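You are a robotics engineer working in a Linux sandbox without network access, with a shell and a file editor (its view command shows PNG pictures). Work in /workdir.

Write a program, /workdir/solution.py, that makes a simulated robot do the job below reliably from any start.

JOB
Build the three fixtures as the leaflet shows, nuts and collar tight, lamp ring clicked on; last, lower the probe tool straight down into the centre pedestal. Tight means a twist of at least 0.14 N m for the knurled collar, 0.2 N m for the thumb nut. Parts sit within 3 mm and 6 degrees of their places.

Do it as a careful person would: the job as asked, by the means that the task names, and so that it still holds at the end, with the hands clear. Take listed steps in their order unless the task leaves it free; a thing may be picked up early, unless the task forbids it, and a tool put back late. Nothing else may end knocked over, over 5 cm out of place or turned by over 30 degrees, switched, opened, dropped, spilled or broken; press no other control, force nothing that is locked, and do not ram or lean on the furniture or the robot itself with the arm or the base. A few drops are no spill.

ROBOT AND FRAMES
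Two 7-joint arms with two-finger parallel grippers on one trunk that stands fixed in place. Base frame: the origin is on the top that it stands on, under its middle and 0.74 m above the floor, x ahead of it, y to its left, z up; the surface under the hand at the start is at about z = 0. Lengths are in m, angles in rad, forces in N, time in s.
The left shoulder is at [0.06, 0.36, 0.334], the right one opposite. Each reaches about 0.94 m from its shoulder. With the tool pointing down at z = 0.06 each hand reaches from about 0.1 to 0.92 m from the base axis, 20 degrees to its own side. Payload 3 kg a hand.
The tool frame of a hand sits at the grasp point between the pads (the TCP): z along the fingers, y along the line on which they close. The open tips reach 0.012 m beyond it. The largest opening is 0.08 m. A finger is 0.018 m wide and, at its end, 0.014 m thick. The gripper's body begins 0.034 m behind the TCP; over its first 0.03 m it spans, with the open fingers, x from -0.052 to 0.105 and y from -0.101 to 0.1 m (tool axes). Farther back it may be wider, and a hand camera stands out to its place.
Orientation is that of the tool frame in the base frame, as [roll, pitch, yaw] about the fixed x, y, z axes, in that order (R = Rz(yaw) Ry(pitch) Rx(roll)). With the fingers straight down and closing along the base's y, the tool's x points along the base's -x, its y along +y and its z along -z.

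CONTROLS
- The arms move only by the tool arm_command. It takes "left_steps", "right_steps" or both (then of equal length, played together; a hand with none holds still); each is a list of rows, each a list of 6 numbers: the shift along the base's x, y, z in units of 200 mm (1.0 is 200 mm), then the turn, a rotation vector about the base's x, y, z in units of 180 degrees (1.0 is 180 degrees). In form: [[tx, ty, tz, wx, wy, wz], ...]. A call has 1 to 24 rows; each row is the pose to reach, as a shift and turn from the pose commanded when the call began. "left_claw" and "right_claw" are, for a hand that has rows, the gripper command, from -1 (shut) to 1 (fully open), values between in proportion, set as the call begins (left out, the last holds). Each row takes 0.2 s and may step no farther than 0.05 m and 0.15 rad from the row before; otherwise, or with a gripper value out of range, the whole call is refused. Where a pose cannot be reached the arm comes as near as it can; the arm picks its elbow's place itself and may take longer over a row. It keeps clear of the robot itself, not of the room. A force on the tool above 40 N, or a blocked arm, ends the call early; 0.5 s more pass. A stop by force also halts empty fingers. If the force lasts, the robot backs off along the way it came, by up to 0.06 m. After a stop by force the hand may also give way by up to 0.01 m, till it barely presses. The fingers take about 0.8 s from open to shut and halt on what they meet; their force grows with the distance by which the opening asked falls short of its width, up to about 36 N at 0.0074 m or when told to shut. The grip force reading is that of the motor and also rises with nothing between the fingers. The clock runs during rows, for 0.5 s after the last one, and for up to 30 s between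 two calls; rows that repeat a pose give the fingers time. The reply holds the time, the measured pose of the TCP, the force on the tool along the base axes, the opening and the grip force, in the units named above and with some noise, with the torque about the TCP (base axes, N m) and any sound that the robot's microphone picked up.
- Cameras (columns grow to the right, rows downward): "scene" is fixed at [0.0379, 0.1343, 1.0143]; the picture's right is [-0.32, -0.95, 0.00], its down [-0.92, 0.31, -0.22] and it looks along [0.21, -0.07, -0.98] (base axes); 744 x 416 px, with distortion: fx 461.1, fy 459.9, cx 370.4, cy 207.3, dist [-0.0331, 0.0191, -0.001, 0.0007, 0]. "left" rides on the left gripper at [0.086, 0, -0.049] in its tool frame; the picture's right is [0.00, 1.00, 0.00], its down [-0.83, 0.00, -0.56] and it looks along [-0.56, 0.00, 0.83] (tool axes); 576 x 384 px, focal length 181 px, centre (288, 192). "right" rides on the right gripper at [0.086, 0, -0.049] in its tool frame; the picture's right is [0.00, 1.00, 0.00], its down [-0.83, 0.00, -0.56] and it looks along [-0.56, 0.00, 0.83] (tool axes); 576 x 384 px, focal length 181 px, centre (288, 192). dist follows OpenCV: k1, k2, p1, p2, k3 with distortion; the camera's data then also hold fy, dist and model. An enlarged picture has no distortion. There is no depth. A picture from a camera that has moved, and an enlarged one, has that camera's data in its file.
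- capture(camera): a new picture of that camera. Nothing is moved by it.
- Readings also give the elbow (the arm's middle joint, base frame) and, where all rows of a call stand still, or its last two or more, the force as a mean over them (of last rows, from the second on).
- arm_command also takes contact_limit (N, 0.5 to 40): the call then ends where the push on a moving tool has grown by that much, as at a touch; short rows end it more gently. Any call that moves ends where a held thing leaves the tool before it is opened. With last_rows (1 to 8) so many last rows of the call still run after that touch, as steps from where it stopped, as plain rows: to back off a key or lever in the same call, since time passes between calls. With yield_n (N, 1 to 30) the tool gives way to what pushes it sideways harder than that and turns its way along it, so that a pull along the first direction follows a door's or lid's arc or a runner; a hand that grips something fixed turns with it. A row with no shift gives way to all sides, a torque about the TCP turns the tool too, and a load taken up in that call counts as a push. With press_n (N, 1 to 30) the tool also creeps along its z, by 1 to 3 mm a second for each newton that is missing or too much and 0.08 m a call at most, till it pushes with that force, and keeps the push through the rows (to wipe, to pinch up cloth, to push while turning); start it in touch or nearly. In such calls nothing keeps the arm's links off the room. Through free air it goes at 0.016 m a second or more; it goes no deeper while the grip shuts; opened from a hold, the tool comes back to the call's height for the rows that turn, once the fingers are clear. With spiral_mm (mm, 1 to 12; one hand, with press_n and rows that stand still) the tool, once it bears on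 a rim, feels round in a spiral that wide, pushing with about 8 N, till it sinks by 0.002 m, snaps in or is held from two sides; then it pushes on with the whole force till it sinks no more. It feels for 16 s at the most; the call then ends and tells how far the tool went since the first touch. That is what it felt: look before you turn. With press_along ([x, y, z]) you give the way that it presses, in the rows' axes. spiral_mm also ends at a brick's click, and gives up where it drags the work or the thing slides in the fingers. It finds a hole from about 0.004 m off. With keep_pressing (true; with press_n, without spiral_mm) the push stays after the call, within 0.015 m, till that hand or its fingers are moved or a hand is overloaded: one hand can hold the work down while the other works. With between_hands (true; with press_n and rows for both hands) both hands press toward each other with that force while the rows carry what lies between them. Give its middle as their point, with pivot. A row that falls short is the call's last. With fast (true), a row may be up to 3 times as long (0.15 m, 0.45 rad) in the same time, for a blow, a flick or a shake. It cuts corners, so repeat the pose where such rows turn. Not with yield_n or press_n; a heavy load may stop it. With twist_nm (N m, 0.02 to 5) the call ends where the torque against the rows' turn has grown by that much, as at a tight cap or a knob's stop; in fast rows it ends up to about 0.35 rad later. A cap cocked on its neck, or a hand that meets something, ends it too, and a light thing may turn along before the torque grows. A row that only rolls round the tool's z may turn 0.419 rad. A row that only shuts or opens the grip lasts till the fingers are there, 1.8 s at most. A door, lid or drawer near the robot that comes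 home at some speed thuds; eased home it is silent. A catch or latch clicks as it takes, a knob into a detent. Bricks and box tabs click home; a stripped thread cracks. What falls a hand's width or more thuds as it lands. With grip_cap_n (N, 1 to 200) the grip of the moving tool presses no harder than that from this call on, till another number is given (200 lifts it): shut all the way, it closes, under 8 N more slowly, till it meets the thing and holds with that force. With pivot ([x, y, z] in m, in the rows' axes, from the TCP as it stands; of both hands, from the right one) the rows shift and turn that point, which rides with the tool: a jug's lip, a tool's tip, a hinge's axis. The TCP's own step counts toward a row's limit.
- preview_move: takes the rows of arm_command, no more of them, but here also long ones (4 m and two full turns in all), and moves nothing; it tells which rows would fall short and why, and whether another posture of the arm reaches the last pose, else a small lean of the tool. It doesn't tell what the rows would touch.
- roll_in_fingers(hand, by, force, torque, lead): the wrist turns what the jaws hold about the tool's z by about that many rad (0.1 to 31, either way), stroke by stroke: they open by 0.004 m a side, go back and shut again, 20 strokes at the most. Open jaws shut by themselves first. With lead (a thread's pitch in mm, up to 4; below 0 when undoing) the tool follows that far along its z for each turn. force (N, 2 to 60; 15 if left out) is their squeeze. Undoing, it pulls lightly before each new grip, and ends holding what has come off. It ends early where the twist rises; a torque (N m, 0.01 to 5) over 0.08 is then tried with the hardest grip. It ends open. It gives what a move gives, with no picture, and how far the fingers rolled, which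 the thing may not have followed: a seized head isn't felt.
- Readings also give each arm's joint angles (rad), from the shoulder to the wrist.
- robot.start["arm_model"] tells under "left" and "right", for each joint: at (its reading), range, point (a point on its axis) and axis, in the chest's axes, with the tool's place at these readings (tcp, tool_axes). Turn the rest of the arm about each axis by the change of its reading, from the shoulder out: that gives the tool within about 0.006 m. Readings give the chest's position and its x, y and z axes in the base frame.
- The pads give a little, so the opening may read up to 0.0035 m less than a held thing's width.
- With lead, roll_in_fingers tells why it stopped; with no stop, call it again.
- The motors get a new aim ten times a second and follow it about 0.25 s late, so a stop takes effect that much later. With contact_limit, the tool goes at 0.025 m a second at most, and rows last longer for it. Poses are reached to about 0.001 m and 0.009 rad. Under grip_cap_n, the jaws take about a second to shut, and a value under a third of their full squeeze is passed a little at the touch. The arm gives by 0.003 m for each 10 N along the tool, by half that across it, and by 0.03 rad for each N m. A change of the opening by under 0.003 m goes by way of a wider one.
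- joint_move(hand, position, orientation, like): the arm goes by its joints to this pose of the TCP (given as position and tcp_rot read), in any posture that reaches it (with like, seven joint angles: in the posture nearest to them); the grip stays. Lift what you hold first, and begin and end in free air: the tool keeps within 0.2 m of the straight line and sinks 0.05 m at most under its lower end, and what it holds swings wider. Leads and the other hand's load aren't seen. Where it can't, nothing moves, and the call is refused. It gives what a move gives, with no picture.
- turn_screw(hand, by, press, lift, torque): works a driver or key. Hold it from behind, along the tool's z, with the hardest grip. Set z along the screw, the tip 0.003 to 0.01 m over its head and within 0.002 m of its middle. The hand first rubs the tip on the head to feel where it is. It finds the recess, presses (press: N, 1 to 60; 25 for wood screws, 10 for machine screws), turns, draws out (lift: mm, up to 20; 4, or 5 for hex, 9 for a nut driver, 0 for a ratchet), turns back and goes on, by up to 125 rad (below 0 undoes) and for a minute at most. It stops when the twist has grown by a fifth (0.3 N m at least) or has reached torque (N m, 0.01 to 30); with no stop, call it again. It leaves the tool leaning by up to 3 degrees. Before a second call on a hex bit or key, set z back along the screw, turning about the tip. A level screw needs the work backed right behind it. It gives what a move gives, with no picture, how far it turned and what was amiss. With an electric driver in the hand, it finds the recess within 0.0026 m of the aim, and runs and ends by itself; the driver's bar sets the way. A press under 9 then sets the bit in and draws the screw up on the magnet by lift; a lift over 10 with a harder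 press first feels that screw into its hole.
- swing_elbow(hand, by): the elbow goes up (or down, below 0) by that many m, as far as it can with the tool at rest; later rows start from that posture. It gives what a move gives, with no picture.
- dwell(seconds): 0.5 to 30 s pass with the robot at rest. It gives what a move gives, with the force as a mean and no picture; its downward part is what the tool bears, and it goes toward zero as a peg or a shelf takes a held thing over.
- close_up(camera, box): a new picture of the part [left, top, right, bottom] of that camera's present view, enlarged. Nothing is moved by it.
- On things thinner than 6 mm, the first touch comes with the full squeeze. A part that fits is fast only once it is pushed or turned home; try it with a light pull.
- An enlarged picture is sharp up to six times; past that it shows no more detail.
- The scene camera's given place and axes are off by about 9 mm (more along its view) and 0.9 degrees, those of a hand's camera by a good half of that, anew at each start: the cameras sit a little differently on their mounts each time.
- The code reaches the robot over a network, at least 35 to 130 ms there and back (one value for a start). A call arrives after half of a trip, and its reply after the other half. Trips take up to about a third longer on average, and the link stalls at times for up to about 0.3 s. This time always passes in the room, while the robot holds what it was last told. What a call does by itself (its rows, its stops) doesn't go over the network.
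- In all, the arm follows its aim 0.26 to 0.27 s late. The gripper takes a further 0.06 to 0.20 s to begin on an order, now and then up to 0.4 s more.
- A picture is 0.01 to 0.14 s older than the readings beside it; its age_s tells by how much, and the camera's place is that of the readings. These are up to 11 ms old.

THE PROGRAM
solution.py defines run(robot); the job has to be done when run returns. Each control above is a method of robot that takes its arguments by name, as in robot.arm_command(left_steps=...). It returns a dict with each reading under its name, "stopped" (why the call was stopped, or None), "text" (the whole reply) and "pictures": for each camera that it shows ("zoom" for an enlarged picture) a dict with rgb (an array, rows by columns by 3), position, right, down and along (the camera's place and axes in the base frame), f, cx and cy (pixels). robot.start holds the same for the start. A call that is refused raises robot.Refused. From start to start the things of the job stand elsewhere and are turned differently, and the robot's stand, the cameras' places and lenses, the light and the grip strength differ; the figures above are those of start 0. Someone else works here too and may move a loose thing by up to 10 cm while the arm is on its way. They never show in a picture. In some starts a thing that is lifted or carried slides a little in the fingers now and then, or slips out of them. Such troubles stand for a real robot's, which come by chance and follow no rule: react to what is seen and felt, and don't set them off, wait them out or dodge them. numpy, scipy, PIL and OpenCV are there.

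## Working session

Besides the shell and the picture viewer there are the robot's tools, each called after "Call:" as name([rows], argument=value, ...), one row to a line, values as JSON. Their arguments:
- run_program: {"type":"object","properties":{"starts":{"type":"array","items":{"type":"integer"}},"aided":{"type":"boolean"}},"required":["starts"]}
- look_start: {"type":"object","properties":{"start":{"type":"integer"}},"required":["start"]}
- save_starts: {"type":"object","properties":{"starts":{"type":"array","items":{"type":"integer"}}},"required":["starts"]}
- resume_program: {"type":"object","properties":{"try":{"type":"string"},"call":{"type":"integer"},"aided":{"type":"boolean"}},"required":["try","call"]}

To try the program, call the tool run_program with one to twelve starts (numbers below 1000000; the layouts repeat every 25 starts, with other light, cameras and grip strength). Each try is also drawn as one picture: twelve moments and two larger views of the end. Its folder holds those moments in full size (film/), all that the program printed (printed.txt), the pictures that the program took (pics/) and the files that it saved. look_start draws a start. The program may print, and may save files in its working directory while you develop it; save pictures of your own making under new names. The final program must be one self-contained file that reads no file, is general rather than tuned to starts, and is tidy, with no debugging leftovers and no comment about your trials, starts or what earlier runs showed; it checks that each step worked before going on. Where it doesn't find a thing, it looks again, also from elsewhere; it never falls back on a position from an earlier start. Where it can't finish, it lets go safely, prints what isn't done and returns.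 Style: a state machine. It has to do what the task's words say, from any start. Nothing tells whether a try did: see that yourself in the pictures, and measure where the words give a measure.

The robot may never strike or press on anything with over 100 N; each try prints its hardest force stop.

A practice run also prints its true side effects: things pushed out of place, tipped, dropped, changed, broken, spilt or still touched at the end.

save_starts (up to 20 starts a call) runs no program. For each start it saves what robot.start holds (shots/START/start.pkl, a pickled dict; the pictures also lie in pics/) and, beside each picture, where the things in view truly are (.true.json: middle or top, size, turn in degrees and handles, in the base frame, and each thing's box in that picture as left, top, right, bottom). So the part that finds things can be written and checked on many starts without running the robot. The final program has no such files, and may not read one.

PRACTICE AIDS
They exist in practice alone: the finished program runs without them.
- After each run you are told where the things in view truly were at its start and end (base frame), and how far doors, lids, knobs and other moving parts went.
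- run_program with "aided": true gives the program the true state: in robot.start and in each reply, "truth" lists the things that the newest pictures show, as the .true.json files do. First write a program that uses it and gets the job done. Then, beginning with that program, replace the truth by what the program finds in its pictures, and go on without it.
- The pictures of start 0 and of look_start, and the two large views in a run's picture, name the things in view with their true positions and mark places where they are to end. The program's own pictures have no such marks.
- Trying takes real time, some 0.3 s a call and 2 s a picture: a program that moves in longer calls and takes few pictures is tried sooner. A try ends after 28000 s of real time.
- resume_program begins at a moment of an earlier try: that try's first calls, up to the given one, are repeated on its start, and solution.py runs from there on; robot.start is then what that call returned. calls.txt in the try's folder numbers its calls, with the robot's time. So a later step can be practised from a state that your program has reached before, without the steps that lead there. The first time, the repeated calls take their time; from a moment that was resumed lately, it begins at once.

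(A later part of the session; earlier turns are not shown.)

```bash
cd /workdir && cat src/f_plan.py
```

```text
# ---------------------------------------------------------------- the steps of the leaflet

CLEARANCE = 8 * MM


class Grip(namedtuple("Grip", "pose width")):
    """The hand's pose in a part's frame, and the width that the jaws meet there."""

    def fits(self, opening):
        return -4.5 * MM < opening - self.width < 1.5 * MM


def closing_ways(widths):
    """The hand's yaws at which the jaws fit round a part of these widths, each with the width that they meet."""
    ways = [(way * DEG, widths[way // 90 % len(widths)] * MM) for way in range(0, 360, 15 if len(widths) == 1 else 90)]
    return [(way, width) for way, width in ways if width + CLEARANCE < FULL_OPENING]


def tip_drop(lean):
    """How far the lowest edge of a leaning finger is below the TCP."""
    cos, sin = np.cos(lean), abs(np.sin(lean))
    return max(TIP * cos + 6 * MM * sin, 9 * MM * (cos + sin))


class Step:
    """How one part goes onto its host. Places and widths are in mm.

    seat: where the part's foot ends, and entry: the height at which it first meets anything (host's frame).
    tips: where the fingertips hold the part (its own frame); they may also be a way along u.
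    widths: how wide it is there, across v and across u; a round part has one.
    waist: the height at which the other hand holds it to pass it over, and its widths there if they differ.
    thread: how far a screwed part is screwed down, and twist: the torque that it is to hold.
    click: the push that snaps a part on.
    """

    def __init__(self, part, host, seat, entry, tips, widths, waist, along=0, thread=0, twist=0.0, click=0.0):
        self.part, self.host, self.thread, self.twist, self.click = part, host, thread * MM, twist, click
        self.seat, self.depth = Pose(np.array(seat) * MM), (entry - seat[2]) * MM
        self.tips = [np.add(tips, (u, 0, 0)) * MM for u in sorted({0, -along, along})]
        self.waists = [np.array([u, 0, waist[0]]) * MM for u in {-along, along}]
        self.ways, self.waist_ways = closing_ways(widths), closing_ways(waist[1:] or widths)

    def grips(self, lean=0.0):
        """Hand poses in the part's frame that hold it from its top."""
        return [Grip(hand_pose(tips + UP * tip_drop(lean), way, lean), width) for tips in self.tips for way, width in self.ways]

    def waist_grips(self, pose, lean):
        """Hand poses in the part's frame that take it by the waist, from above, as it lies at this pose."""
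        floor, grips = self.part.lowest(pose) + 1.2 * MM, []
        for way, width in self.waist_ways:
            across = pose.R @ turn(UP * way)[:, 1]
            if abs(across[2]) > (0.14 if len(self.waist_ways) > 4 else 0.4):
                continue
            along = unit(np.cross(across, UP))
            frame = np.c_[along, across, np.cross(along, across)]
            for waist in pose.to_world(self.waists):
                depth = min(7 * MM, waist[2] - floor - abs(across[2]) * (width / 2 + 18 * MM))
                hand = Pose(waist, frame) * hand_pose(UP * (tip_drop(lean) - depth), 0, lean)
                grips.append(Grip(pose.inv() * hand, width))
        return grips


STEPS = [
    Step(ROTARY, BASE_PLATE, (-118.2, 0, 12), 37, (0, 0, 2.5), (52, 92), (6,), along=28),
    Step(PEDESTAL, BASE_PLATE, (0, 11, 12), 22, (0, -11, 18), (27.2, 27.2), (2.5, 79.8, 60.8)),
    Step(NEST, BASE_PLATE, (122, 0, 11.7), 38, (0, 0, 2.5), (51.8, 103.6), (6,), along=34),
    Step(NUTS[0], BASE_PLATE, (-86.2, 0, 24), 37, (0, 0, 8), (24.4,), (12,), thread=6, twist=0.2),
    Step(NUTS[1], BASE_PLATE, (158.7, 0, 24.4), 38, (0, 0, 10.5), (24.4,), (12,), thread=6, twist=0.2),
    Step(CHROME, ROTARY, (-14, 0, 4.2), 12, (0, 0, 20), (19.8,), (6,)),
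    Step(STEEL, ROTARY, (-14, 0, 12), 40, (0, 0, 1.2), (37.8, 43.6), (2.5,)),
    Step(CORE, CHROME, (0, 0, 13), 36, (0, 0, 24.5), (17.6,), (6, 13.6)),
    Step(BLUE_RING, CHROME, (0, 0, 12.9), 44, (0, 0, 2.2), (29.8,), (4.5,)),
    Step(CONTACT, PEDESTAL, (0, -11, 10), 39.7, (0, 0, 31), (10.6,), (10,)),
    Step(CELL, PEDESTAL, (0, 25.3, 6.3), 15, (0, 0, 15.5), (14.1,), (0,)),
    Step(BARREL, PEDESTAL, (0, -11, 19.7), 50.5, (0, 0, 44), (17,), (22,)),
    Step(COLLAR, BARREL, (0, 0, 14.3), 62, (0, 0, 6), (27.2,), (6.5,), thread=4, twist=0.14),
    Step(LAMP_RING, BARREL, (0, 0, 55), 62, (0, 0, 2.2), (22.6,), (5,), thread=2, click=20),
    Step(HOUSING, NEST, (-16, 0, 8.6), 12.6, (0, 0, 5.5), (39.8, 61.6), (7,)),
    Step(KEY, CORE, (0, 0, 10.4), 30.8, (0, 0, 47), (21.4, 99), (24, 16.7, 16.7)),
    Step(STYLUS, HOUSING, (16, 5, 1.8), 14.4, (0, 0, 55), (20.7, 99), (33.5, 14.2, 14.2)),
    Step(PROBE, LAMP_RING, (0, 0, -24.6), 10, (0, 0, 52), (19.8, 99), (31.5, 12.7, 12.7)),
]


# ---------------------------------------------------------------- planning

HOVER = Pose(UP * 45 * MM)
STAND_OFF = Pose(UP * 70 * MM)
MEETING = np.array([0.43, 0, 0.33])
Purpose = Enum("Purpose", "SEAT FETCH PASS DRAG")
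Plan = namedtuple("Plan", "arm grip goal purpose sequel", defaults=[None])
LEANS = np.array([-25, -15, 0, 15, 25, 35, 40, 45, 50, 55]) * DEG
Route = namedtuple("Route", "up down joints_over joints_at_end")


def room(hand, opening, points):
    """The gap between the hand and the nearest of the points, or the table; 20 mm at the most."""
    shape, up, most = gripper(opening), hand.R[2], 0.02
    u, v, half_u, half_v, corner, middle, half_height = np.transpose([prism.measures for prism in shape])
    lows = hand.p[2] + up @ [u, v, middle] - np.abs(up) @ [half_u + corner, half_v + corner, half_height]
    local = hand.to_local(points[points[:, 2] > lows.min() - 0.2 * MM])
    x, y, z = np.abs(local[:, 0]), np.abs(local[:, 1]), local[:, 2]
    at_fingers = (x < 0.011 + most) & (y < opening / 2 + 0.026 + most) & (z > -TIP - most)
    at_body = (x < 0.125) & (y < 0.125) & (z > 0.034 - most)
    return min(distance(shape, local[at_fingers | at_body]).min(initial=most), lows[:-2].min())


def part_room(kind, pose, points):
    """The gap between a part and the nearest of the points; 30 mm at the most."""
    return distance(kind.shape, pose.to_local(nearby(points, pose.to_world(kind.middle), kind.reach + 0.03))).min(initial=0.03)


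def same_hold(kind, a, b):
    """Whether two grips differ only by a turn after which the part looks the same."""
    return np.allclose(a.pose.p, b.pose.p) and (not kind.period or abs(wrap(a.pose.yaw - b.pose.yaw, kind.period)) < DEG)


def hands_fit(giver, taker):
    """Whether one hand can close on a part that the other holds, and the other then let go."""
    for moving, still in ((taker, giver), (giver, taker)):
        points = still.pose.to_world(skin(gripper(still.width - MM)))
        for back, opening in ((0, 0), (0, CLEARANCE), (0.01, CLEARANCE), (0.025, CLEARANCE)):
            if distance(gripper(moving.width + opening), (moving.pose * Pose(UP * back)).to_local(points)).min() < 0.2 * MM:
                return False
    return True


def easiest(rated):
    return [entry[1] for entry in sorted(rated, key=lambda entry: entry[0])]


class Scene:
    """Where the things were last seen, and the ways between them."""

    def __init__(self, arms):
        self.arms, self.things = arms, {}
        self.columns = np.vstack([skin([rod(100, 0, 160)], 8 * MM) + arm.base for arm in arms])

    def __getitem__(self, kind):
        return self.things[kind].pose

    def __setitem__(self, kind, pose):
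        self.things[kind] = Thing(kind, pose)

    def others(self, *kinds):
        return [thing for kind, thing in self.things.items() if kind not in kinds]

    def obstacles(self, *kinds, near=None):
        """Points on the arms' bases and on all things but these."""
        points = np.vstack([self.columns] + [thing.points for thing in self.others(*kinds)])
        return points if near is None else nearby(points, near, 0.21)

    def blockers(self, kind, point):
        """The things that may hide a part of this one."""
        return [(thing.pose, thing.kind.shape) for thing in self.others(kind, LEAFLET)
                if np.linalg.norm(thing.pose.p - point) < thing.kind.size + kind.reach + 0.06]

    def over_plate(self, point):
        return distance(BASE_PLATE.shape[:1], self[BASE_PLATE].to_local(point * [1, 1, 0] + UP * 6 * MM)) < 0

    def seat(self, step):
        return Pose.level((self[step.host] * step.seat).p, self[BASE_PLATE].yaw)

    def clearance(self, opening, load=None):
        """A test of whether a hand pose is well clear of all things. load: a kind and its pose in the hand."""
        points = self.obstacles(*load[:1] if load else ())

        def clear(hand):
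            close = nearby(points, hand.to_world(UP * 0.1), 0.24)
            if load and min(part_room(load[0], hand * load[1], close), load[0].lowest(hand * load[1])) < 12 * MM:
                return False
            return room(hand.shifted(-UP * 0.012), opening, close) > 3 * MM

        return clear

    def route(self, arm, start, joints, path, opening, load=None):
        """The lowest clear way from the start to the path: up, across by the joints, then down."""
        clear, points = self.clearance(opening, load), self.obstacles(*load[:1] if load else ())

        def ascent(pose, height):
            """Back along the fingers first, then straight up."""
            backed = pose * Pose(UP * min(max(height - pose.p[2], 0) / max(pose.R[2, 2], 0.5), 0.05))
            return [backed, backed.shifted(UP * max(height - backed.p[2], 0))]

        for height in np.arange(min(start.p[2], path[0].p[2]), 0.4, 0.012):
            up, down = ascent(start, height), ascent(path[0], height)[::-1] + path[:1]
            if min(room(pose, opening, nearby(points, pose.p, 0.3)) for pose in (down[0], down[2])) < 0:
                return None
            if not (clear(up[1]) and clear(down[0])):
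                continue
            first, arrival = arm.chain.follow(joints, arm.trace([start] + up)), arm.posture(down + path[1:])
            if first is not None and arrival:
                count = int(np.abs(arrival[0] - first) @ [40, 40, 30, 30, 15, 15, 7]) + 2
                way = np.linspace(first, arrival[0], count)[1:-1]
                if all(clear(arm.chain.forward(angles)[0]) for k in (2, 0, 3, 1) for angles in way[k::4]):
                    return Route(up, down, *arrival)
        return None

    @staticmethod
    def effort(arm, pose, grip, points):
        """How awkward it is for the arm to take this grip on a part at this pose."""
        hand = pose * grip.pose
        slack = min(arm.slack(hand), arm.slack(hand * HOVER))
        if slack < 0 or hand.tilt > 60 * DEG:
            return np.inf
        gap = np.inf
        for back in (0, 0.015, 0.04):
            gap = min(gap, room(hand * Pose(UP * back), grip.width + CLEARANCE, points))
            if gap < 2 * MM:
                return np.inf
        apart = np.linalg.norm((hand.to_world(UP * 0.27) - arm.other_base)[:2])
        return ((max(14 * MM - gap, 0) / (4 * MM)) ** 2 + (max(30 * MM - slack, 0) / (12 * MM)) ** 2 + (max(0.28 - apart, 0) / 0.03) ** 2
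                + (arm.roll(hand) / 1.5) ** 2 + (np.linalg.norm(hand.p - arm.base) / 0.4) ** 2 + abs(grip.pose.p[0]) / 0.012)

    def rated_grips(self, step, arm, pose, grips):
        points = self.obstacles(step.part, near=pose.p)
        rated = [(self.effort(arm, pose, grip, points), grip) for grip in grips]
        return [(effort, grip) for effort, grip in rated if effort < np.inf]

    def viewpoints(self, kind):
        """Arms and hand poses from which to look closely at a thing, the easiest first."""
        spot = Pose(self[kind].to_world(kind.middle))
        points = self.obstacles(near=spot.p)
        views = [(arm, Grip(hand_pose((0, 0, 0), way * DEG, lean * DEG) * Pose(UP * (0.06 + kind.reach / 2)), 0.04))
                 for arm in self.arms for way in range(0, 360, 30) for lean in (0, 20, 40)]
        rated = [(self.effort(arm, spot, grip, points), (arm, spot * grip.pose)) for arm, grip in views]
        return easiest(entry for entry in rated if entry[0] < np.inf)

    def places(self, step):
        """For each arm, the rated grips with which it can seat the part."""
        return {arm: self.rated_grips(step, arm, self.seat(step), step.grips()) for arm in self.arms}

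    def assembly_plans(self, step, pose, places):
        """Ways to take the part from this pose straight to its seat, the easiest first."""
        seat, plans = self.seat(step), []
        for arm in self.arms:
            for effort, grip in self.rated_grips(step, arm, pose, step.grips()) if places[arm] else ():
                ends = [(more + 0.2 * abs(wrap((seat * end.pose).yaw - (pose * grip.pose).yaw)), end.pose)
                        for more, end in places[arm] if same_hold(step.part, end, grip)]
                if ends:
                    more, end = min(ends, key=lambda rated: rated[0])
                    plans.append((effort + more, Plan(arm, grip, seat * end * grip.pose.inv(), Purpose.SEAT)))
        return easiest(plans)

    def free_spots(self, step, places):
        """Level poses on the table from which the part can go to its seat, the nearest first."""
        kind = step.part
        spots = step_grid((0.15, 0.025), (0.475, 0.025), 0) + [0.29, 0, 0]
        spots = spots[cKDTree(self.obstacles(kind)[:, :2]).query(spots[:, :2])[0] > min(kind.size, 0.03) + 0.022]
        for spot in spots[np.argsort(np.linalg.norm(spots - self[kind].p, axis=1))]:
            goal = Pose.level(spot, self[BASE_PLATE].yaw)
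            if (min(np.linalg.norm(spot - arm.base) for arm in self.arms) > 0.335
                    and part_room(kind, goal, self.obstacles(kind, near=spot)) > 18 * MM and self.assembly_plans(step, goal, places)):
                yield goal

    def picks(self, step, pose, by_waist=False):
        """Rated pairs of an arm and a grip, upright or leaning, that take the part at this pose."""
        for lean in LEANS:
            grips = step.grips(lean)
            if by_waist:
                grips = [grip for grip in step.waist_grips(pose, lean) if grip.pose.tilt > 120 * DEG]
            for arm in self.arms:
                for effort, grip in self.rated_grips(step, arm, pose, grips):
                    yield effort + ((pose * grip.pose).tilt / (20 * DEG)) ** 2, (arm, grip)

    def set_down(self, step, arm, grip, spots):
        """A plan to put the held part on the first of the spots that suits the grip, or None."""
        kind, yaw = step.part, self[step.part].yaw - arm.bearing(self[step.part].p)
        for spot in spots:
            turns = [spot.yaw] if kind.period else yaw + arm.bearing(spot.p) + np.array([0, 1, -1, 2]) * np.pi / 2
            for goal in (Pose.level(spot.p, turned) for turned in turns):
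                if self.effort(arm, goal, grip, self.obstacles(kind, near=goal.p)) < 14:
                    return Plan(arm, grip, goal, Purpose.FETCH)
        return None

    def fetch_plans(self, step, places):
        """Ways to lift an awkward part to a free spot."""
        picks = easiest(self.picks(step, self[step.part]))
        spots = list(islice(self.free_spots(step, places), 14)) if picks else []
        yield from filter(None, (self.set_down(step, arm, grip, spots) for arm, grip in picks))

    @staticmethod
    def meeting(giver, given, taker, taken):
        """The part's pose in free air at which both arms reach their grips, or None."""
        half = np.arccos(np.clip(given.pose.R[:, 2] @ taken.pose.R[:, 2], -1, 1)) / 2
        slant, wanted = turn([-taker.side * half, 0, 0]), turn([-giver.side * half, 0, 0])[:, 2]
        poses = [Pose(MEETING, slant @ turn(UP * roll * DEG)) * taken.pose.inv() for roll in range(0, 360, 15)]
        for pose in sorted(poses, key=lambda pose: -wanted @ (pose * given.pose).R[:, 2]):
            if wanted @ (pose * given.pose).R[:, 2] > 0.93 and all(
                    arm.posture([pose * grip.pose * STAND_OFF, pose * grip.pose]) for arm, grip in ((giver, given), (taker, taken))):
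                return pose
        return None

    def pass_plans(self, step, places):
        """Ways to pick up a toppled part and pass it to the other hand, which takes it by its top."""
        seat, kind = self.seat(step), step.part
        for giver, given in easiest(self.picks(step, self[kind], by_waist=True)):
            taker = self.arms[giver is self.arms[0]]
            for taken in step.grips():
                square = kind.period or not 0.14 < abs(taken.pose.R[:, 1] @ given.pose.R[:, 1]) < 0.99
                meeting = square and hands_fit(given, taken) and self.meeting(giver, given, taker, taken)
                if not meeting:
                    continue
                ends = [end.pose for end in easiest(places[taker]) if same_hold(kind, end, taken)]
                if ends and kind is not CORE:
                    sequel = Plan(taker, taken, seat * ends[0] * taken.pose.inv(), Purpose.SEAT)
                else:
                    sequel = kind not in TOOLS and self.set_down(step, taker, taken, islice(self.free_spots(step, places), 14))
                if sequel:
                    yield Plan(giver, given, meeting, Purpose.PASS, sequel)

    def presses(self, kind):
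        """Arms and poses of the shut hand with the edge of its fingertips on the part, the easiest first."""
        thing, rated = self.things[kind], []
        middle, points = thing.pose.to_world(kind.middle), self.obstacles(kind, near=thing.pose.p)
        column = UP * np.arange(kind.reach, -kind.reach, -0.5 * MM)[:, None]
        for offset in step_grid((0.018, 0.006), (0.018, 0.006), 0):
            depth = distance(kind.shape, thing.pose.to_local(middle + offset + column))
            if depth.min() > -2 * MM:
                continue
            spot = middle + offset + column[np.argmax(depth < 0)]
            for arm in self.arms:
                for yaw, lean in step_grid((150 * DEG, 30 * DEG), (20 * DEG, 5 * DEG)) + [arm.bearing(spot), 35 * DEG]:
                    hand = hand_pose(spot, yaw, lean) * Pose((-7.5 * MM, 0, 11 * MM))
                    rated.append((np.linalg.norm(offset) + spot[2] + 0.004 * (abs(arm.roll(hand)) + lean)
                                  + 0.05 * np.linalg.norm(spot - arm.base), (arm, hand)))
        return ((arm, hand) for arm, hand in easiest(rated) if arm.slack(hand) > 0 and room(hand.shifted(UP * 3 * MM), 0, thing.points) > 0
                and room(hand.shifted(-UP * 3 * MM), 0, points) > 2 * MM)

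    def drag_plans(self, step):
        """Ways to slide a part that cannot be gripped to a place where it can."""
        pose, kind = self[step.part], step.part
        presses, points = list(islice(self.presses(kind), 80)), self.obstacles(kind, near=pose.p)
        others = np.vstack([thing.points for thing in self.others(kind)])
        tree = cKDTree(others[others[:, 2] > kind.lowest(pose) + 4 * MM])

        def crowding(offset):
            return np.count_nonzero(tree.query(self.things[kind].points + offset, distance_upper_bound=6 * MM)[0] < np.inf)

        for length in np.arange(0.04, 0.17, 0.02) if presses else ():
            for way in sorted(range(-180, 180, 20), key=abs):
                shift = turn(UP * (presses[0][0].bearing(pose.p) + way * DEG))[:, 0] * length
                lane, goal = np.linspace(0, 1, 9)[1:, None] * shift, pose.shifted(shift)
                if crowding(shift) or max(map(crowding, lane)) > crowding(0):
                    continue
                if any(effort < 14 for effort, _ in self.picks(step, goal, pose.tilt > 70 * DEG)):
                    for arm, hand in presses:
                        if all(arm.slack(hand.shifted(offset)) > 0 and room(hand.shifted(offset - UP * 3 * MM), 0, points) > 2 * MM
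                               for offset in lane):
                            yield Plan(arm, Grip(pose.inv() * hand, -CLEARANCE), goal, Purpose.DRAG)
                            break
```

```bash
cd /workdir && sed -n 1,290p src/g_job.py
```

```text
# ---------------------------------------------------------------- the job

State = Enum("State", "SURVEY CALIBRATE MAP NEXT_STEP SEARCH INSPECT PLAN APPROACH DRAG GRASP CARRY TAKE RECOVER "
                      "ALIGN INSERT SCREW CLICK RELEASE CHECK GIVE_UP RETIRE DONE")

# Camera places (x, y to the arm's own side, z) and leans from which an arm overlooks its half of the table.
LOOKOUTS = (((0.31, 0.27, 0.36), 20 * DEG), ((0.42, 0.37, 0.38), 30 * DEG), ((0.33, 0.12, 0.36), 20 * DEG))
TILES = [(left, top, left + 192, top + 128) for left in (96, 288) for top in (0, 128)]
# The order in which things are looked for, and the side of the table that is tried first.
INVENTORY = ((PARTS_RACK, 0), (TOOL_RACK, 1), (NUTS[0], 0), (NUTS[1], 1), (BLUE_RING, 0), (LAMP_RING, 0), (HOUSING, 1),
             (PEDESTAL, 1), (NEST, 1), (ROTARY, 0), (STEEL, 0), (STAND, 0), (CELL, 0), (COLLAR, 0))
# Half the side of a patch of table that is searched at once, and the middles of the patches that cover the table.
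PATCH = 0.13
PATCHES = [np.array([x, y, 0]) for x in (0.13, 0.38, 0.62) for y in (-0.48, -0.24, 0, 0.24, 0.48)]
# The share of its edges that confirms a part in one close view, and in two.
SURE, LIKELY = 0.76, 0.57
# How far the key turns in the core's slot before it takes the core along.
SLOT_PLAY = 6 * DEG
# How many setbacks, and how many plans in all, one step may take.
SETBACKS, ROUNDS = 12, 30


class Job:
    """The state machine. Each state is the method of its name and returns the next state."""

    def __init__(self, robot):
        self.link = Link(robot)
        self.arms = [Arm(self.link, hand) for hand in HANDS]
        self.scene = Scene(self.arms)
        self.lookouts, self.tiles, self.overviews = iter(LOOKOUTS), {}, {}
        self.done, self.failures, self.rounds, self.fastened, self.problem = 0, 0, 0, False, ""
        self.chosen, self.held, self.unreachable, self.inspected, self.skew = None, None, [], False, 0.0
        self.patches, self.hints, self.leads = [], [], []

    def run(self, state=State.SURVEY):
        while state is not State.DONE:
            state = self.enter(state)

    def enter(self, state):
        return getattr(self, state.name.lower())()

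    @property
    def step(self):
        return STEPS[self.done]

    @property
    def part(self):
        return self.step.part

    @property
    def arm(self):
        return self.chosen.arm

    def retry(self, problem, state):
        """Notes a setback and goes on in that state, unless there have been too many."""
        print(f"{self.part.name}: {problem}")
        self.failures, self.problem = self.failures + 1, problem
        return state if self.failures < SETBACKS else State.GIVE_UP

    def seek(self, centre=None):
        """Takes the part off the map and starts a search: round the centre with either arm, then all over the table."""
        known = self.scene.things.pop(self.part, None)
        self.hints, self.leads = [self.scene.seat(self.step)] + ([known.pose] if known else []), []
        centre = (self.hints[-1].p if centre is None else centre) * [1, 1, 0]
        patches = sorted(PATCHES, key=lambda patch: np.linalg.norm(patch - centre))
        self.patches = [(centre, 0), (centre, 1)] + [(patch, rank) for rank in (0, 1) for patch in patches]
        return State.SEARCH

    # ------------------------------------------------------------ moving and looking

    def travel(self, arm, *path, opening=None, rest=2):
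        """Goes up, across and down to the first pose, ready for the others. Returns why it was stopped, or None."""
        load = (self.part, self.held) if self.held and arm is self.arm else None
        for attempt in range(3):
            route = self.scene.route(arm, arm.aim, arm.joints, list(path), max(arm.opening, opening or 0), load)
            if route is None:
                return NO_WAY
            stopped = np.linalg.norm(route.up[-1].p - arm.aim.p) > 2 * MM and arm.move(*route.up, speed=0.12)
            stopped = stopped or arm.swing(route.down[0], route.joints_over)
            if stopped != NO_WAY or attempt == 2 or not self.sidestep(arm, load):
                break
        if not stopped and len(path) > 1 and not arm.can_follow(*route.down[1:], *path[1:]):
            return NO_WAY
        return stopped or arm.move(*route.down[1:], opening=opening, rest=rest)

    def sidestep(self, arm, load):
        """Takes a hand that is close to the other arm's base a step away from it. Returns whether it did."""
        away = (arm.aim.p - arm.other_base) * [1, 1, 0]
        for shift in (turn(UP * way * DEG) @ unit(away) * 0.05 + UP * rise for rise in (0.02, 0.06, 0.1) for way in (0, 45, -45)):
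            steps = [arm.aim.shifted(UP * shift[2]), arm.aim.shifted(shift)]
            if np.linalg.norm(away) < 0.36 and all(self.scene.clearance(arm.opening, load)(pose) for pose in steps):
                return not arm.move(*steps, speed=0.1)
        return False

    def park(self, arm):
        rest = hand_pose((0.36, 0.64 * arm.side, 0.28), 20 * DEG * arm.side)
        if np.linalg.norm(arm.pose.p - rest.p) > 0.01:
            self.travel(arm, rest, rest=0)

    def make_way(self, arm):
        self.park(self.arms[arm is self.arms[0]])

    def overlook(self, arm, place, lean):
        """Pictures of the arm's half of the table from one of the lookouts."""
        arm.move(arm.pose.shifted(UP * max(0.33 - arm.pose.p[2], 0)), arm.eye_at(np.multiply(place, (1, arm.side, 1)), 0, lean), rest=3)
        self.tiles[arm] = [arm.shoot(window) for window in TILES]

    def scan(self, arm, spot):
        """Views of the patch of table round the spot."""
        self.make_way(arm)
        way, corners = spot - arm.base, np.array([(-1, -1, 0), (-1, 1, 0), (1, -1, 0), (1, 1, 0)]) * (PATCH + self.part.size) / 2
        far = np.linalg.norm(way)
        for radius in np.arange(np.clip(far, 0.22, max(far - 0.12, 0.36)), 0.2, -0.06):
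            pose = arm.eye_at(arm.base + unit(way) * radius + UP * 0.3, arm.bearing(spot), 25 * DEG)
            if self.scene.clearance(FULL_OPENING + 0.04)(pose) and not self.travel(arm, pose, opening=FULL_OPENING, rest=3):
                return [arm.view(arm.look(spot + middle + corners)) for middle in corners]
        return []

    def spot(self, kind, arm, zone=None):
        """Looks for a thing in the arm's newest overview and enters it in the scene."""
        zone = np.array([(0.08, 0), (0.53, 0.52 * arm.side)]) if zone is None else zone
        finder = find_rack if kind in (PARTS_RACK, TOOL_RACK, STAND) else find_loose
        others = self.scene.others(kind, *{STAND: [STEEL], STEEL: [STAND]}.get(kind, ()))
        fit = finder(kind, [arm.view(shot) for shot in self.tiles[arm]], zone, others)
        if fit:
            self.scene[kind] = fit.pose
            for part, u, z in SLOTS.get(kind, ()):
                self.scene[part] = fit.pose * Pose((u * MM, 0, z * MM))
        return bool(fit)

    def sight(self, arm, *things, margin=6 * MM):
        """A close view of these things (kind, pose)."""
        points = np.vstack([pose.to_world(kind.skin[::5]) for kind, pose in things])
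        return arm.view(arm.look(np.vstack([points + offset for offset in step_grid((margin, margin), (margin, margin), 0)])))

    def refine(self, kind, guess, views, shift, also=()):
        """The pose of a resting thing that may be so far from the guess."""
        views = [view.behind(self.scene.blockers(kind, guess.p) + list(also)) for view in views]
        swing = min(shift / kind.reach, 6 * DEG) if kind.period or guess.tilt > 30 * DEG else 0
        steps = step_grid((shift, 0.75 * MM), (shift, 0.75 * MM), 0, 0, 0, swing and (swing, 1.5 * DEG))
        spread = [shift, shift, 0.15 * MM, 0.003, 0.003, swing]
        return search_shape(kind.shape, guess, views, steps, spread, pivot=guess.to_world(kind.middle), keep=2)

    def recognise(self, guesses, views, shift):
        """The best fit of the part near one of the guesses, of which the first is the likeliest."""
        fits = [self.refine(self.part, guess, views, shift) for guess in guesses]
        return max(fits, key=lambda fit: fit.evidence + 0.02 * fit.count * (fit is fits[0]))

    def slanted(self, kind, guess, views):
        """The pose of a thing that may lie on or against another."""
        start = (Pose.level(guess.p, guess.yaw) if guess.tilt < 30 * DEG else guess).shifted(UP * 6 * MM)
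        views = [view.behind(self.scene.blockers(kind, guess.p)) for view in views]
        steps = step_grid((7.5 * MM, 1.5 * MM), (7.5 * MM, 1.5 * MM), (6 * MM, 1.5 * MM), (24 * DEG, 8 * DEG), (24 * DEG, 8 * DEG), 0)
        return search_shape(kind.shape, start, views, steps, [3 * MM] * 3 + [0.15] * 3, pivot=start.to_world(kind.middle), keep=6)

    def in_hand(self, view):
        """The held part's fit."""
        guess, shape, frame = view.hand * self.held, self.part.shape, (view.hand.R, view.hand.p)
        spread = np.array([0.5 * MM, 0.25 * MM, 0.3 * MM, 0.004, 0.01, 0.004 * bool(self.part.period)])
        firm = fit_shape(shape, guess, [view], spread, 1.2 * MM, *frame)
        steps = step_grid((4 * MM, MM), 0, (8 * MM, MM), 0, (12 * DEG, 3 * DEG), 0)
        slid = search_shape(shape, guess, [view], steps, spread * [2, 1, 10, 1, 6, 1], *frame)
        return slid if slid.support > firm.support + 0.25 else firm

    def in_both_views(self, guess, views):
        """The fit of a part that one hand holds up to the other."""
        hand = self.arm.pose
        steps = step_grid((6 * MM, 1.5 * MM), (1.5 * MM, 1.5 * MM), (6 * MM, 1.5 * MM), 0, (16 * DEG, 4 * DEG), 0)
        return search_shape(self.part.shape, guess, views, steps, [2 * MM, MM, 2 * MM, 0.02, 0.06, 0.02], hand.R, hand.p)

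    def holding(self):
        return self.chosen.grip.fits(self.arm.opening)

    # ------------------------------------------------------------ getting to know the table

    def place_leaflet(self):
        self.scene[LEAFLET] = find_leaflet([arm.view(shot) for arm, shot in self.overviews.items()], self.scene[BASE_PLATE]).pose

    def survey(self):
        """Looks over the table from the next lookout, to find the base plate and the leaflet."""
        lookout = next(self.lookouts, None)
        if lookout is None:
            self.problem = "the base plate was not made out"
            return State.GIVE_UP
        for arm in self.arms:
            self.overlook(arm, *lookout)
            self.overviews[arm] = arm.shoot()
            arm.shots.append(self.overviews[arm])
        plate = find_plate([arm.view(shot) for arm, shot in self.overviews.items()])
        if plate is None:
            return State.SURVEY
        self.scene[BASE_PLATE] = plate
        self.place_leaflet()
        return State.CALIBRATE

    def calibrate(self):
        plates = []
        for arm in self.arms:
            self.make_way(arm)
            plate, shots = self.scene[BASE_PLATE], []
            row = plate.R[:, 0] * np.sign(plate.R[1, 0]) * arm.side
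            for along, roll in ((0.12, 50), (0, 50), (0, -50), (0, -150), (-0.12, -60)):
                point = plate.p + along * row + UP * 0.115
                pose = hand_pose(point, arm.bearing(point) + roll * DEG * arm.side)
                arm.move(*([] if shots else [pose.shifted(UP * 0.06)]), pose, rest=3)
                shots.append(arm.shoot((156, 62, 420, 238)))
            arm.shots += shots
            arm.match_readings()
            result = calibrate([arm.view(shot) for shot in shots], plate)
            arm.move(arm.pose.shifted(UP * 0.08))
            if result is None:
                return State.SURVEY
            arm.mount, self.scene[BASE_PLATE] = result
            plates.append(result[1])
        self.scene[BASE_PLATE] = Pose.level((plates[0].p + plates[1].p) / 2, plates[0].yaw + wrap(plates[1].yaw - plates[0].yaw) / 2)
        return State.MAP

    def map(self):
        self.place_leaflet()
        for kind, side in INVENTORY:
            if not self.spot(kind, self.arms[side]) and kind is not STAND:
                self.spot(kind, self.arms[1 - side])
        return State.NEXT_STEP

    # ------------------------------------------------------------ fetching a part

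    def next_step(self):
        if self.done == len(STEPS):
            return State.RETIRE
        self.failures, self.rounds, self.unreachable, self.inspected = 0, 0, [], False
        self.fastened = not self.step.thread
        if self.part not in self.scene.things:
            return self.seek()
        return State.INSPECT if self.part is STEEL else State.PLAN

    def search(self):
        """Follows up the next lead, or scans the next patch of table for new ones."""
        part = self.part
        if self.leads:
            self.scene[part] = self.leads.pop(0)
            return State.INSPECT
        if not self.patches:
            self.problem = "it was not found"
            return State.GIVE_UP
        spot, rank = self.patches.pop(0)
        views = self.scan(sorted(self.arms, key=lambda arm: np.linalg.norm(spot - arm.base))[rank], spot)
        others = self.scene.others(*[STAND] * (part is STEEL))
        fits = [self.refine(part, hint, views, 3 * MM) for hint in self.hints if np.abs(hint.p - spot)[:2].max() < 1.3 * PATCH and views]
        for foot in (0, BASE_PLATE.face) if views else ():
            found = [find_loose(part, views, spot[:2] + [[-PATCH], [PATCH]], others, foot)] + find_toppled(part, views, others, foot)
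            fits += [fit for fit in found if fit and (not foot or self.scene.over_plate(fit.pose.to_world(part.middle)))]
        for fit in sorted(fits, key=lambda fit: -fit.support):
            middle = fit.pose.to_world(part.middle)
            twins = [lead for lead in self.leads if np.linalg.norm(lead.to_world(part.middle) - middle) < part.reach]
            if fit.support > 0.55 and len(twins) < 2 and len(self.leads) < 4:
                self.leads.append(fit.pose)
        return State.SEARCH

    def inspect(self):
        """Measures the part from two sides, since it may lie at a slant or the other way round."""
        part, guess, views = self.part, self.scene[self.part], []
        middle = guess.to_world(part.middle)
        for arm, pose in self.scene.viewpoints(part):
            if len(views) == 2 or views and unit((pose * CAMERA).p - middle) @ unit(views[0].camera.p - middle) > np.cos(35 * DEG):
                continue
            self.make_way(arm)
            if not self.travel(arm, pose, opening=0.04 + CLEARANCE):
                views.append(self.sight(arm, (part, guess), margin=15 * MM))
        fit = self.recognise(lookalikes(part, guess), views, 6 * MM)
        free = self.slanted(part, fit.pose, views)
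        if free.support > fit.support + 0.08 and part.lowest(free.pose) > -1.5 * MM:
            fit = free
        if fit.support > LIKELY:
            self.scene[part], self.patches, self.inspected = fit.pose, [], True
            return State.PLAN
        if not self.patches:
            return self.retry("it is not where it was", self.seek())
        del self.scene.things[part]
        return State.SEARCH

    def feasible(self, plan):
        """Whether the arm has a way to the part and on to its goal."""
        arm, opening = plan.arm, plan.grip.width + CLEARANCE
        pick = self.scene[self.part] * plan.grip.pose
        if any(arm is other and np.linalg.norm(turn_of(pose.R.T @ pick.R)) < 4 * DEG and np.linalg.norm(pose.p - pick.p) < 8 * MM
               for other, pose in self.unreachable):
            return False
        way = self.scene.route(arm, arm.aim, arm.joints, self.descent(plan), opening)
        return bool(way and (plan.purpose is Purpose.DRAG or self.scene.route(
            arm, pick, way.joints_at_end, self.delivery(plan, plan.grip.pose), opening, (self.part, plan.grip.pose.inv()))))
```

```bash
cd /workdir && sed -n 290,530p src/g_job.py; cat hooks.py
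```

```text
            arm, pick, way.joints_at_end, self.delivery(plan, plan.grip.pose), opening, (self.part, plan.grip.pose.inv()))))

    def descent(self, plan):
        """The hand's last poses on its way to the part."""
        pick = self.scene[self.part] * plan.grip.pose
        return [pick * HOVER, pick] + [plan.goal * plan.grip.pose] * (plan.purpose is Purpose.DRAG)

    def delivery(self, plan, grip):
        """The hand's last poses on the part's way to its goal."""
        lift = {Purpose.SEAT: self.step.depth + 16 * MM, Purpose.FETCH: 14 * MM, Purpose.PASS: 0}[plan.purpose]
        return [(plan.goal * grip).shifted(UP * lift), plan.goal * grip]

    def seated(self, pose, above=0.0):
        """Whether a part at this pose is in its seat, or no more than so far above it. Tools may lean in their holes."""
        error = self.scene.seat(self.step).inv() * pose
        swing = abs(wrap(error.yaw, self.part.period)) if self.part.period else 0
        play = 2 if self.part in TOOLS else 1
        return (np.linalg.norm(error.p[:2]) < 2.3 * MM * play and -2.3 * MM < error.p[2] < 2.3 * MM + above
                and swing < 4.5 * DEG and error.tilt < 4.5 * DEG * play)

    def plan(self):
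        step, scene, pose = self.step, self.scene, self.scene[self.part]
        if self.fastened and self.seated(pose):
            self.done += 1
            return State.NEXT_STEP
        places, self.rounds = scene.places(step), self.rounds + 1
        plans = chain(scene.assembly_plans(step, pose, places), scene.fetch_plans(step, places),
                      scene.pass_plans(step, places) if pose.tilt > 50 * DEG else (), scene.drag_plans(step))
        self.chosen = next(filter(self.feasible, plans), None)
        if self.chosen and self.rounds <= ROUNDS:
            return State.APPROACH
        self.problem = "there is no way to grip it"
        return State.GIVE_UP

    def approach(self):
        """Brings the hand over the part and takes a close look at it."""
        guess, grip = self.scene[self.part], self.chosen.grip
        self.make_way(self.arm)
        stopped = self.travel(self.arm, *self.descent(self.chosen), opening=grip.width + CLEARANCE)
        if stopped:
            self.unreachable.append((self.arm, guess * grip.pose))
            return State.PLAN if stopped == NO_WAY else self.retry(f"the arm did not get there ({stopped})", State.PLAN)
        fit = self.recognise(spins(self.part, guess), [self.sight(self.arm, (self.part, guess))], 6 * MM)
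        if fit.support < (LIKELY - 0.08 if self.inspected else SURE):
            return State.INSPECT if fit.support > 0.3 or self.inspected else self.retry("it is not where it was", self.seek())
        self.scene[self.part] = fit.pose
        if np.linalg.norm(turn_of(fit.pose.R @ guess.R.T)) > 10 * DEG:
            return State.PLAN
        if self.chosen.purpose is Purpose.DRAG:
            return State.DRAG
        if self.scene.effort(self.arm, fit.pose, grip, self.scene.obstacles(self.part, near=fit.pose.p)) == np.inf:
            return State.PLAN
        return State.GRASP

    def drag(self):
        """Slides the part along under the fingertips. It lags behind them, so it is then looked for anew."""
        arm, pose = self.arm, self.scene[self.part]
        start, shift = pose * self.chosen.grip.pose, (self.chosen.goal.p - pose.p) * [1, 1, 0]
        arm.settle(start.shifted(UP * 4 * MM), start.R[:, 2])
        arm.touch(start.shifted(-UP * 6 * MM), 3)
        stopped = arm.move(arm.aim.shifted(shift), speed=0.03, press_n=5, press_along=[0, 0, -1])
        arm.move(arm.aim.shifted(UP * 8 * MM), arm.aim.shifted(UP * 8 * MM) * HOVER, speed=0.08, rest=2)
        self.unreachable.append((arm, start))
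        state = self.seek(pose.p + shift / 2)
        return self.retry("it could not be slid", state) if stopped else state

    def close_on(self, arm, hand, grip):
        """Takes the part with the hand at this pose. Returns what went wrong, or None."""
        part, back = self.part, hand.R[:, 2]
        clear = (grip.pose.to_local(part.skin)[:, 2].max() + TIP + 3 * MM)
        arm.settle(hand.shifted(back * clear), back)
        if arm.touch(hand, 6) and np.linalg.norm(arm.pose.p - hand.p) > 2.2 * MM:
            return "the fingers met something on their way to it"
        arm.set_opening(0)
        return None if grip.fits(arm.opening) else "the fingers did not close on it"

    def back_off(self, arm, grip, by=HOVER):
        arm.set_opening(max(grip.width + CLEARANCE, arm.opening))
        arm.move(arm.pose * by, speed=0.08, rest=2)

    def grasp(self):
        arm, grip, pose = self.arm, self.chosen.grip, self.scene[self.part]
        problem = self.close_on(arm, pose * grip.pose, grip)
        if problem:
            self.back_off(arm, grip)
            self.unreachable.append((arm, pose * grip.pose))
            return self.retry(problem, State.INSPECT)
        self.held = grip.pose.inv().shifted(arm.pose.to_local((pose * grip.pose).p) * [1, 0, 1])
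        if self.step.thread and self.seated(pose, self.step.thread):
            return State.SCREW if self.step.twist else State.CLICK
        return State.CARRY

    def carry(self):
        path = self.delivery(self.chosen, self.held.inv())
        if self.travel(self.arm, *path) or not self.holding():
            return State.RECOVER
        if self.chosen.purpose is Purpose.FETCH:
            self.arm.touch(path[-1].shifted(-UP * MM), 3)
        return {Purpose.SEAT: State.ALIGN, Purpose.FETCH: State.RELEASE, Purpose.PASS: State.TAKE}[self.chosen.purpose]

    def take(self):
        """The other hand takes the part by its top, and the first lets go."""
        part, giver, sequel = self.part, self.arm, self.chosen.sequel
        taker, grip, guess = sequel.arm, sequel.grip, self.arm.pose * self.held
        if self.travel(taker, guess * grip.pose * STAND_OFF, guess * grip.pose, opening=grip.width + CLEARANCE):
            self.park(taker)
            return State.RECOVER
        views = [self.sight(arm, (part, guess), margin=10 * MM) for arm in self.arms]
        views = [view.behind(other.blockers) for view, other in zip(views, views[::-1])]
        pose = self.in_both_views(guess, views).pose
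        problem = self.close_on(taker, pose * grip.pose, grip) if self.holding() else "it is gone"
        loser = taker if problem else giver
        if not problem:
            self.held = grip.pose.inv().shifted(taker.pose.to_local((pose * grip.pose).p) * [1, 0, 1])
        self.back_off(loser, grip if problem else self.chosen.grip, STAND_OFF)
        self.chosen = self.chosen if problem else sequel
        self.park(loser)
        return State.RECOVER if problem or not self.holding() else State.CARRY

    def recover(self):
        """After a carry that went wrong: takes the part back, or looks for it if it has left the fingers."""
        arm, origin = self.arm, self.scene[self.part]
        if self.holding():
            self.unreachable.append((arm, origin * self.chosen.grip.pose))
            self.chosen = self.chosen._replace(goal=origin, purpose=Purpose.FETCH)
            return self.retry("the way was blocked", State.CARRY)
        centre, self.held = ((arm.pose * self.held).p + origin.p) / 2, None
        arm.move(arm.pose * HOVER, speed=0.1)
        return self.retry("it slipped out of the fingers", self.seek(centre))

    # ------------------------------------------------------------ putting it in

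    def align(self):
        """Measures the held part and its host in one picture."""
        step, arm, goal = self.step, self.arm, self.chosen.goal
        host = self.scene[step.host]
        on_plate = step.host is BASE_PLATE
        view = self.sight(arm, (self.part, arm.pose * self.held), (self.part, goal) if on_plate else (step.host, host))
        held = self.in_hand(view)
        self.held = view.hand.inv() * held.pose
        if not on_plate:
            fit = self.refine(step.host, host, [view], 2 * MM if step.host is CORE else MM, [(held.pose, self.part.shape)])
            if fit.support > LIKELY:
                self.scene[step.host] = fit.pose
        skew = wrap(self.scene[step.host].yaw - self.scene[BASE_PLATE].yaw, np.pi)
        self.skew = skew if step.host is CORE and abs(skew) > 2.5 * DEG else 0.0
        self.chosen = self.chosen._replace(goal=Pose(self.scene.seat(step).p, goal.R))
        return State.INSERT

    def height(self):
        """How far the held part is above its goal."""
        return (self.arm.pose * self.held).p[2] - self.chosen.goal.p[2]

    def insert(self):
        step, arm = self.step, self.arm
        seated, allowed = self.chosen.goal * Pose.level((0, 0, 0), self.skew) * self.held.inv(), step.thread + 2.2 * MM
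        arm.settle(seated.shifted(UP * (step.depth + 1.5 * MM)))
        self.link.heard = ""
        arm.touch(seated.shifted(-UP * 6 * MM), 7)
        before = np.inf
        while self.holding() and allowed < self.height() < before - 1.5 * MM:
            before = self.height()
            arm.move(arm.aim, rest=2, press_n=10, press_along=[0, 0, -1], spiral_mm=min(2 + self.failures, 4))
        if not self.holding():
            return State.RECOVER
        if self.height() > allowed + (0 if step.thread else np.clip(step.depth - 5 * MM, 0, 4 * MM)):
            arm.move(self.delivery(self.chosen, self.held.inv())[0], speed=0.04, rest=2)
            return self.retry("it did not go in", State.ALIGN)
        if self.skew:
            turns = (-self.skew - np.sign(self.skew) * SLOT_PLAY, -self.skew)
            arm.move(*(arm.aim.shifted(UP * MM).turned(UP * angle, np.zeros(3)) for angle in turns), rest=2)
        return State.SCREW if step.twist else State.CLICK if step.click else State.RELEASE

    def screw(self):
        """Starts the thread under a light push, then turns the part down, setting the fingers back after every few strokes."""
        arm, seated, twist = self.arm, self.chosen.goal * self.held.inv(), self.step.twist
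        stroke = min(arm.roll(arm.aim) + (45 * arm.side + 145) * DEG, 145 * DEG)
        arm.move(arm.aim.turned(-UP * stroke, np.zeros(3)), press_n=4, press_along=[0, 0, -1], twist_nm=twist)
        arm.set_opening(self.chosen.grip.width + CLEARANCE)
        for _ in range(14):
            arm.move(Pose.level(seated.p + UP * MM, arm.pose.yaw), speed=0.03, rest=1)
            reply = self.link.call("roll_in_fingers", hand=arm.hand, by=10, force=20, torque=twist * 1.5, lead=1.0)
            arm.aim = arm.pose
            if reply["stopped"] or "stopped:" in reply["text"]:
                break
        self.fastened = "rose to the torque" in reply["text"]
        return State.RELEASE

    def click(self):
        """Presses the part home until it is heard to snap on, or holds against a light pull."""
        arm = self.arm
        if "snap" not in self.link.heard:
            arm.move(arm.aim, rest=10, press_n=self.step.click, press_along=[0, 0, -1])
            arm.move(arm.aim, rest=4, press_n=1, press_along=[0, 0, -1])
        if "snap" not in self.link.heard and not arm.touch(arm.aim.shifted(UP * 5 * MM), 4):
            arm.move(self.delivery(self.chosen, self.held.inv())[0], speed=0.04, rest=2)
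            return self.retry("it did not click on", State.ALIGN)
        self.fastened = True
        return State.RELEASE

    def release(self):
        goal = self.chosen.goal
        self.scene[self.part] = Pose(np.r_[(self.arm.pose * self.held).p[:2], goal.p[2]], goal.R)
        self.held, self.inspected = None, False
        self.back_off(self.arm, self.chosen.grip)
        return State.CHECK

    def check(self):
        """Looks at the part where it was left."""
        guess = self.scene[self.part]
        fit = self.refine(self.part, guess, [self.sight(self.arm, (self.part, guess))], 3 * MM)
        if fit.support < SURE or self.chosen.purpose is Purpose.SEAT and not self.seated(fit.pose):
            return State.INSPECT
        self.scene[self.part] = fit.pose
        return State.PLAN

    # ------------------------------------------------------------ ending

    def give_up(self):
        """Puts back what the hand holds, and tells what is left to do."""
        if self.held and self.holding():
            place = self.scene[self.part] * self.held.inv()
            self.travel(self.arm, place.shifted(UP * 14 * MM))
            self.arm.touch(self.arm.aim.shifted(-UP * (self.arm.aim * self.held).p[2]), 3)
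            self.arm.set_opening(self.chosen.grip.width + CLEARANCE)
        self.held = None
        print(f"Stopped at the {self.part.name}: {self.problem}.")
        print("Not done:", ", ".join(step.part.name for step in STEPS[self.done:]))
        return State.RETIRE

    def retire(self):
        for arm in self.arms:
            self.park(arm)
        return State.DONE


def run(robot):
    Job(robot).run()


# ======================= development hooks
import pickle, time, io, re, traceback
from PIL import Image
np.set_printoptions(precision=2, suppress=True, linewidth=200)
cv2.setNumThreads(1)
_LOG = open('log.txt', 'w')
_N = {'calls': 0, 'state': 0, 'pic': 0}
def log(*a):
    _print(*a, file=_LOG, flush=True)
_print = print
def show(P): return '(%.1f %.1f %.1f y%.1f t%.1f)' % (*(P.p * 1000), P.yaw / DEG, P.tilt / DEG)
def overlay(view, items, gamma=0.7):
    im = (255 * (view.smooth / 255) ** gamma).astype(np.uint8)
    for shape, pose in items:
        e = Edges(shape, pose, view, 0.6 * MM, np.clip(shape_size(shape) / 25, 0.6 * MM, 3 * MM))
        if not len(e.points): continue
        e.match(0.4 * MM); ok = (np.abs(e.errors(pose)) < np.maximum(0.45 * MM, 1.1 * e.scale)) & (e.weight > 0.25)
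        for p, o in zip(e.pixels, ok):
            cv2.circle(im, tuple(int(round(x * 16)) for x in p), 12, (0, 255, 0) if o else (255, 0, 255), -1, cv2.LINE_AA, 4)
    return Image.fromarray(im).rotate(180)
_KINDS = {k.name: k for k in [BASE_PLATE, LEAFLET, PARTS_RACK, TOOL_RACK, STAND] + [s.part for s in STEPS]}
class _P(pickle.Pickler):
    def persistent_id(s, o):
        if isinstance(o, Kind): return ('kind', o.name)
        if isinstance(o, Link): return ('link', '')
        if isinstance(o, State): return ('state', o.name)
        if isinstance(o, Purpose): return ('purpose', o.name)
        if isinstance(o, type) and o.__name__ in globals() and globals()[o.__name__] is o and o.__module__ == Pose.__module__: return ('class', o.__name__)
class _U(pickle.Unpickler):
    def persistent_load(s, i):
        return _KINDS[i[1]] if i[0] == 'kind' else s.link if i[0] == 'link' else State[i[1]] if i[0] == 'state' else Purpose[i[1]] if i[0] == 'purpose' else globals()[i[1]]
def dump(o, f): 
    with open(f, 'wb') as h: _P(h).dump(o)
_call = Link.call
def _logged(self, control, **k):
    t = time.time()
    try: r = _call(self, control, **k)
    except self.robot.Refused as e:
        log('  *REFUSED', control, e); raise
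    _N['calls'] += 1
    if control in ('capture', 'close_up'): return r
    if control == 'preview_move':
        log('   #%d preview %s' % (_N['calls'], 'ok' if 'every row is in reach' in r['text'] else r['text'][:150])); return r
    h = k.get('hand') or ('left' if 'left_steps' in k else 'right')
    opts = {a: (round(b, 3) if isinstance(b, float) else b) for a, b in k.items() if 'steps' not in a and a not in ('hand', 'position', 'orientation', 'like')}
    R = Rotation.from_euler('xyz', r[h + '_tcp_rot']).as_matrix() @ FLIP
    said = ' | '.join(l for l in r['text'].split('\n') if not re.match(r'(clock|left_|right_|chest|left joints|right joints|stops so far)', l) and l.strip())
    said = re.sub('the force on the tool changed by as much as was asked[^|]*', 'TOUCH', said).replace('; the commanded pose is now the measured one', '').replace(' tool went since the first touch', '').replace('it sank and bears again, or is held from two sides', 'SANK').replace('stopped in row', 'stop row').replace(' (right hand)', '').replace(' (left hand)', '')
    log(('  *' if said or 'press_n' in k or 'contact_limit' in k or control not in ('arm_command', 'joint_move') else '   ') + '#%d t%.0f %s%s %s %s -> %s o%.1f F%s T%s q%s %s' % (_N['calls'], r['clock'], h[0], len(k.get(h + '_steps', '')), '' if control == 'arm_command' else control, opts or '',
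        show(Pose(r[h + '_position'], R)), r[h + '_opening'] * 1000, r[h + '_wrist_force'], r[h + '_ft_torque'], str(np.round(r[h + '_joint angles'], 1).tolist()).replace(' ', ''), said[:420]))
    return r
Link.call = _logged
def _watch(name, get):
    f = getattr(Job, name)
    def g(self, *a, **k):
        r = f(self, *a, **k)
        kind, guess, views = get(self, *a, **k)
        _N['pic'] += 1
        log('  FIT%d %s %s sup %.2f n%d d=%s %s' % (_N['pic'], name, kind.name, r.support, r.count, (r.pose.p - guess.p) * 1000, show(r.pose)))
        overlay(views[0], [(kind.shape, r.pose)]).save('fit%03d.jpg' % _N['pic'], quality=88)
        dump((kind, guess, r.pose, [(v.__dict__ | {'smooth': v.smooth.round().astype(np.uint8)}) for v in views]), 'fit%03d.pkl' % _N['pic'])
        return r
    setattr(Job, name, g)
_watch('refine', lambda self, kind, guess, views, shift, also=(), **k: (kind, guess, [v.behind(self.scene.blockers(kind, guess.p) + list(also)) for v in views]))
_watch('in_hand', lambda self, view, *a, **k: (self.part, view.hand * self.held, [view]))
_watch('slanted', lambda self, kind, guess, views: (kind, guess, views))
_watch("in_both_views", lambda self, guess, views: (self.part, guess, views))
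_enter = Job.enter
STOP = lambda job, state: False
def _entered(self, state):
    _N['state'] += 1
    if STOP(self, state): return State.DONE
    keep = {k: v for k, v in self.__dict__.items() if not (k in ('tiles', 'overviews') and state.value > State.MAP.value)}
    if state.value > State.MAP.value:
        for a in self.arms: a.shots = []
    if state.name in ('MAP', 'NEXT_STEP', 'PLAN', 'GRASP', 'ALIGN', 'INSERT', 'SCREW', 'CLICK', 'SEARCH', 'DRAG', 'CARRY', 'RELEASE', 'INSPECT', 'TAKE'):
        dump((state, keep, dict(_N)), 'state%03d.pkl' % _N['state'])
    extra = ''
    if state is State.APPROACH: extra = '%s grip %s w%.0f goal %s %s' % (self.arm.hand, show(self.chosen.grip.pose), self.chosen.grip.width * 1000, show(self.chosen.goal), self.chosen.purpose.name)
    if state is State.RELEASE and self.held: extra = 'height %.2f' % (self.height() * 1000)
    log('S%d #%d %s %s real %.0f %s' % (_N['state'], _N['calls'], state.name, self.part.name if self.done < len(STEPS) else '', time.time() - _T0, extra))
    r = _enter(self, state)
    if state is State.MAP:
        for k, t in self.scene.things.items(): log('    ', k.name, show(t.pose))
    return r
Job.enter = _entered
def print(*a):
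    _print(*a); log('PRINT', *a)
_T0 = time.time()
RESUME = None
def run(robot):
    try:
        if RESUME is None:
            return Job(robot).run()
        import base64, zlib
        u = _U(io.BytesIO(zlib.decompress(base64.b64decode(RESUME)))); u.link = Link(robot)
        state, keep, n = u.load(); _N.update(n); _N['state'] -= 1
        job = Job.__new__(Job); job.tiles, job.overviews = {}, {}; job.__dict__.update(keep)
        if 'left_position' not in robot.start: u.link.call('dwell', seconds=0.5)
        resumed(job, state)
    except Exception:
        log(traceback.format_exc()); raise
def resumed(job, state): job.run(state)
_ih = Job.in_hand
def _in_hand(self, view):
    r = _ih(self, view)
    guess, shape, frame = view.hand * self.held, self.part.shape, (view.hand.R, view.hand.p)
    spread = np.array([0.5 * MM, 0.25 * MM, 0.3 * MM, 0.004, 0.01, 0.004 * bool(self.part.period)])
    slid = search_shape(shape, guess, [view], step_grid((4 * MM, MM), 0, (8 * MM, MM), 0, (12 * DEG, 3 * DEG), 0), spread * [2, 1, 10, 1, 6, 1], *frame)
    log('    slid %.2f %.2f' % (r.support, slid.support), view.hand.to_local(slid.pose.p) * 1000 - self.held.p * 1000, turn_of(guess.R.T @ slid.pose.R) / DEG)
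    return r
Job.in_hand = _in_hand
```

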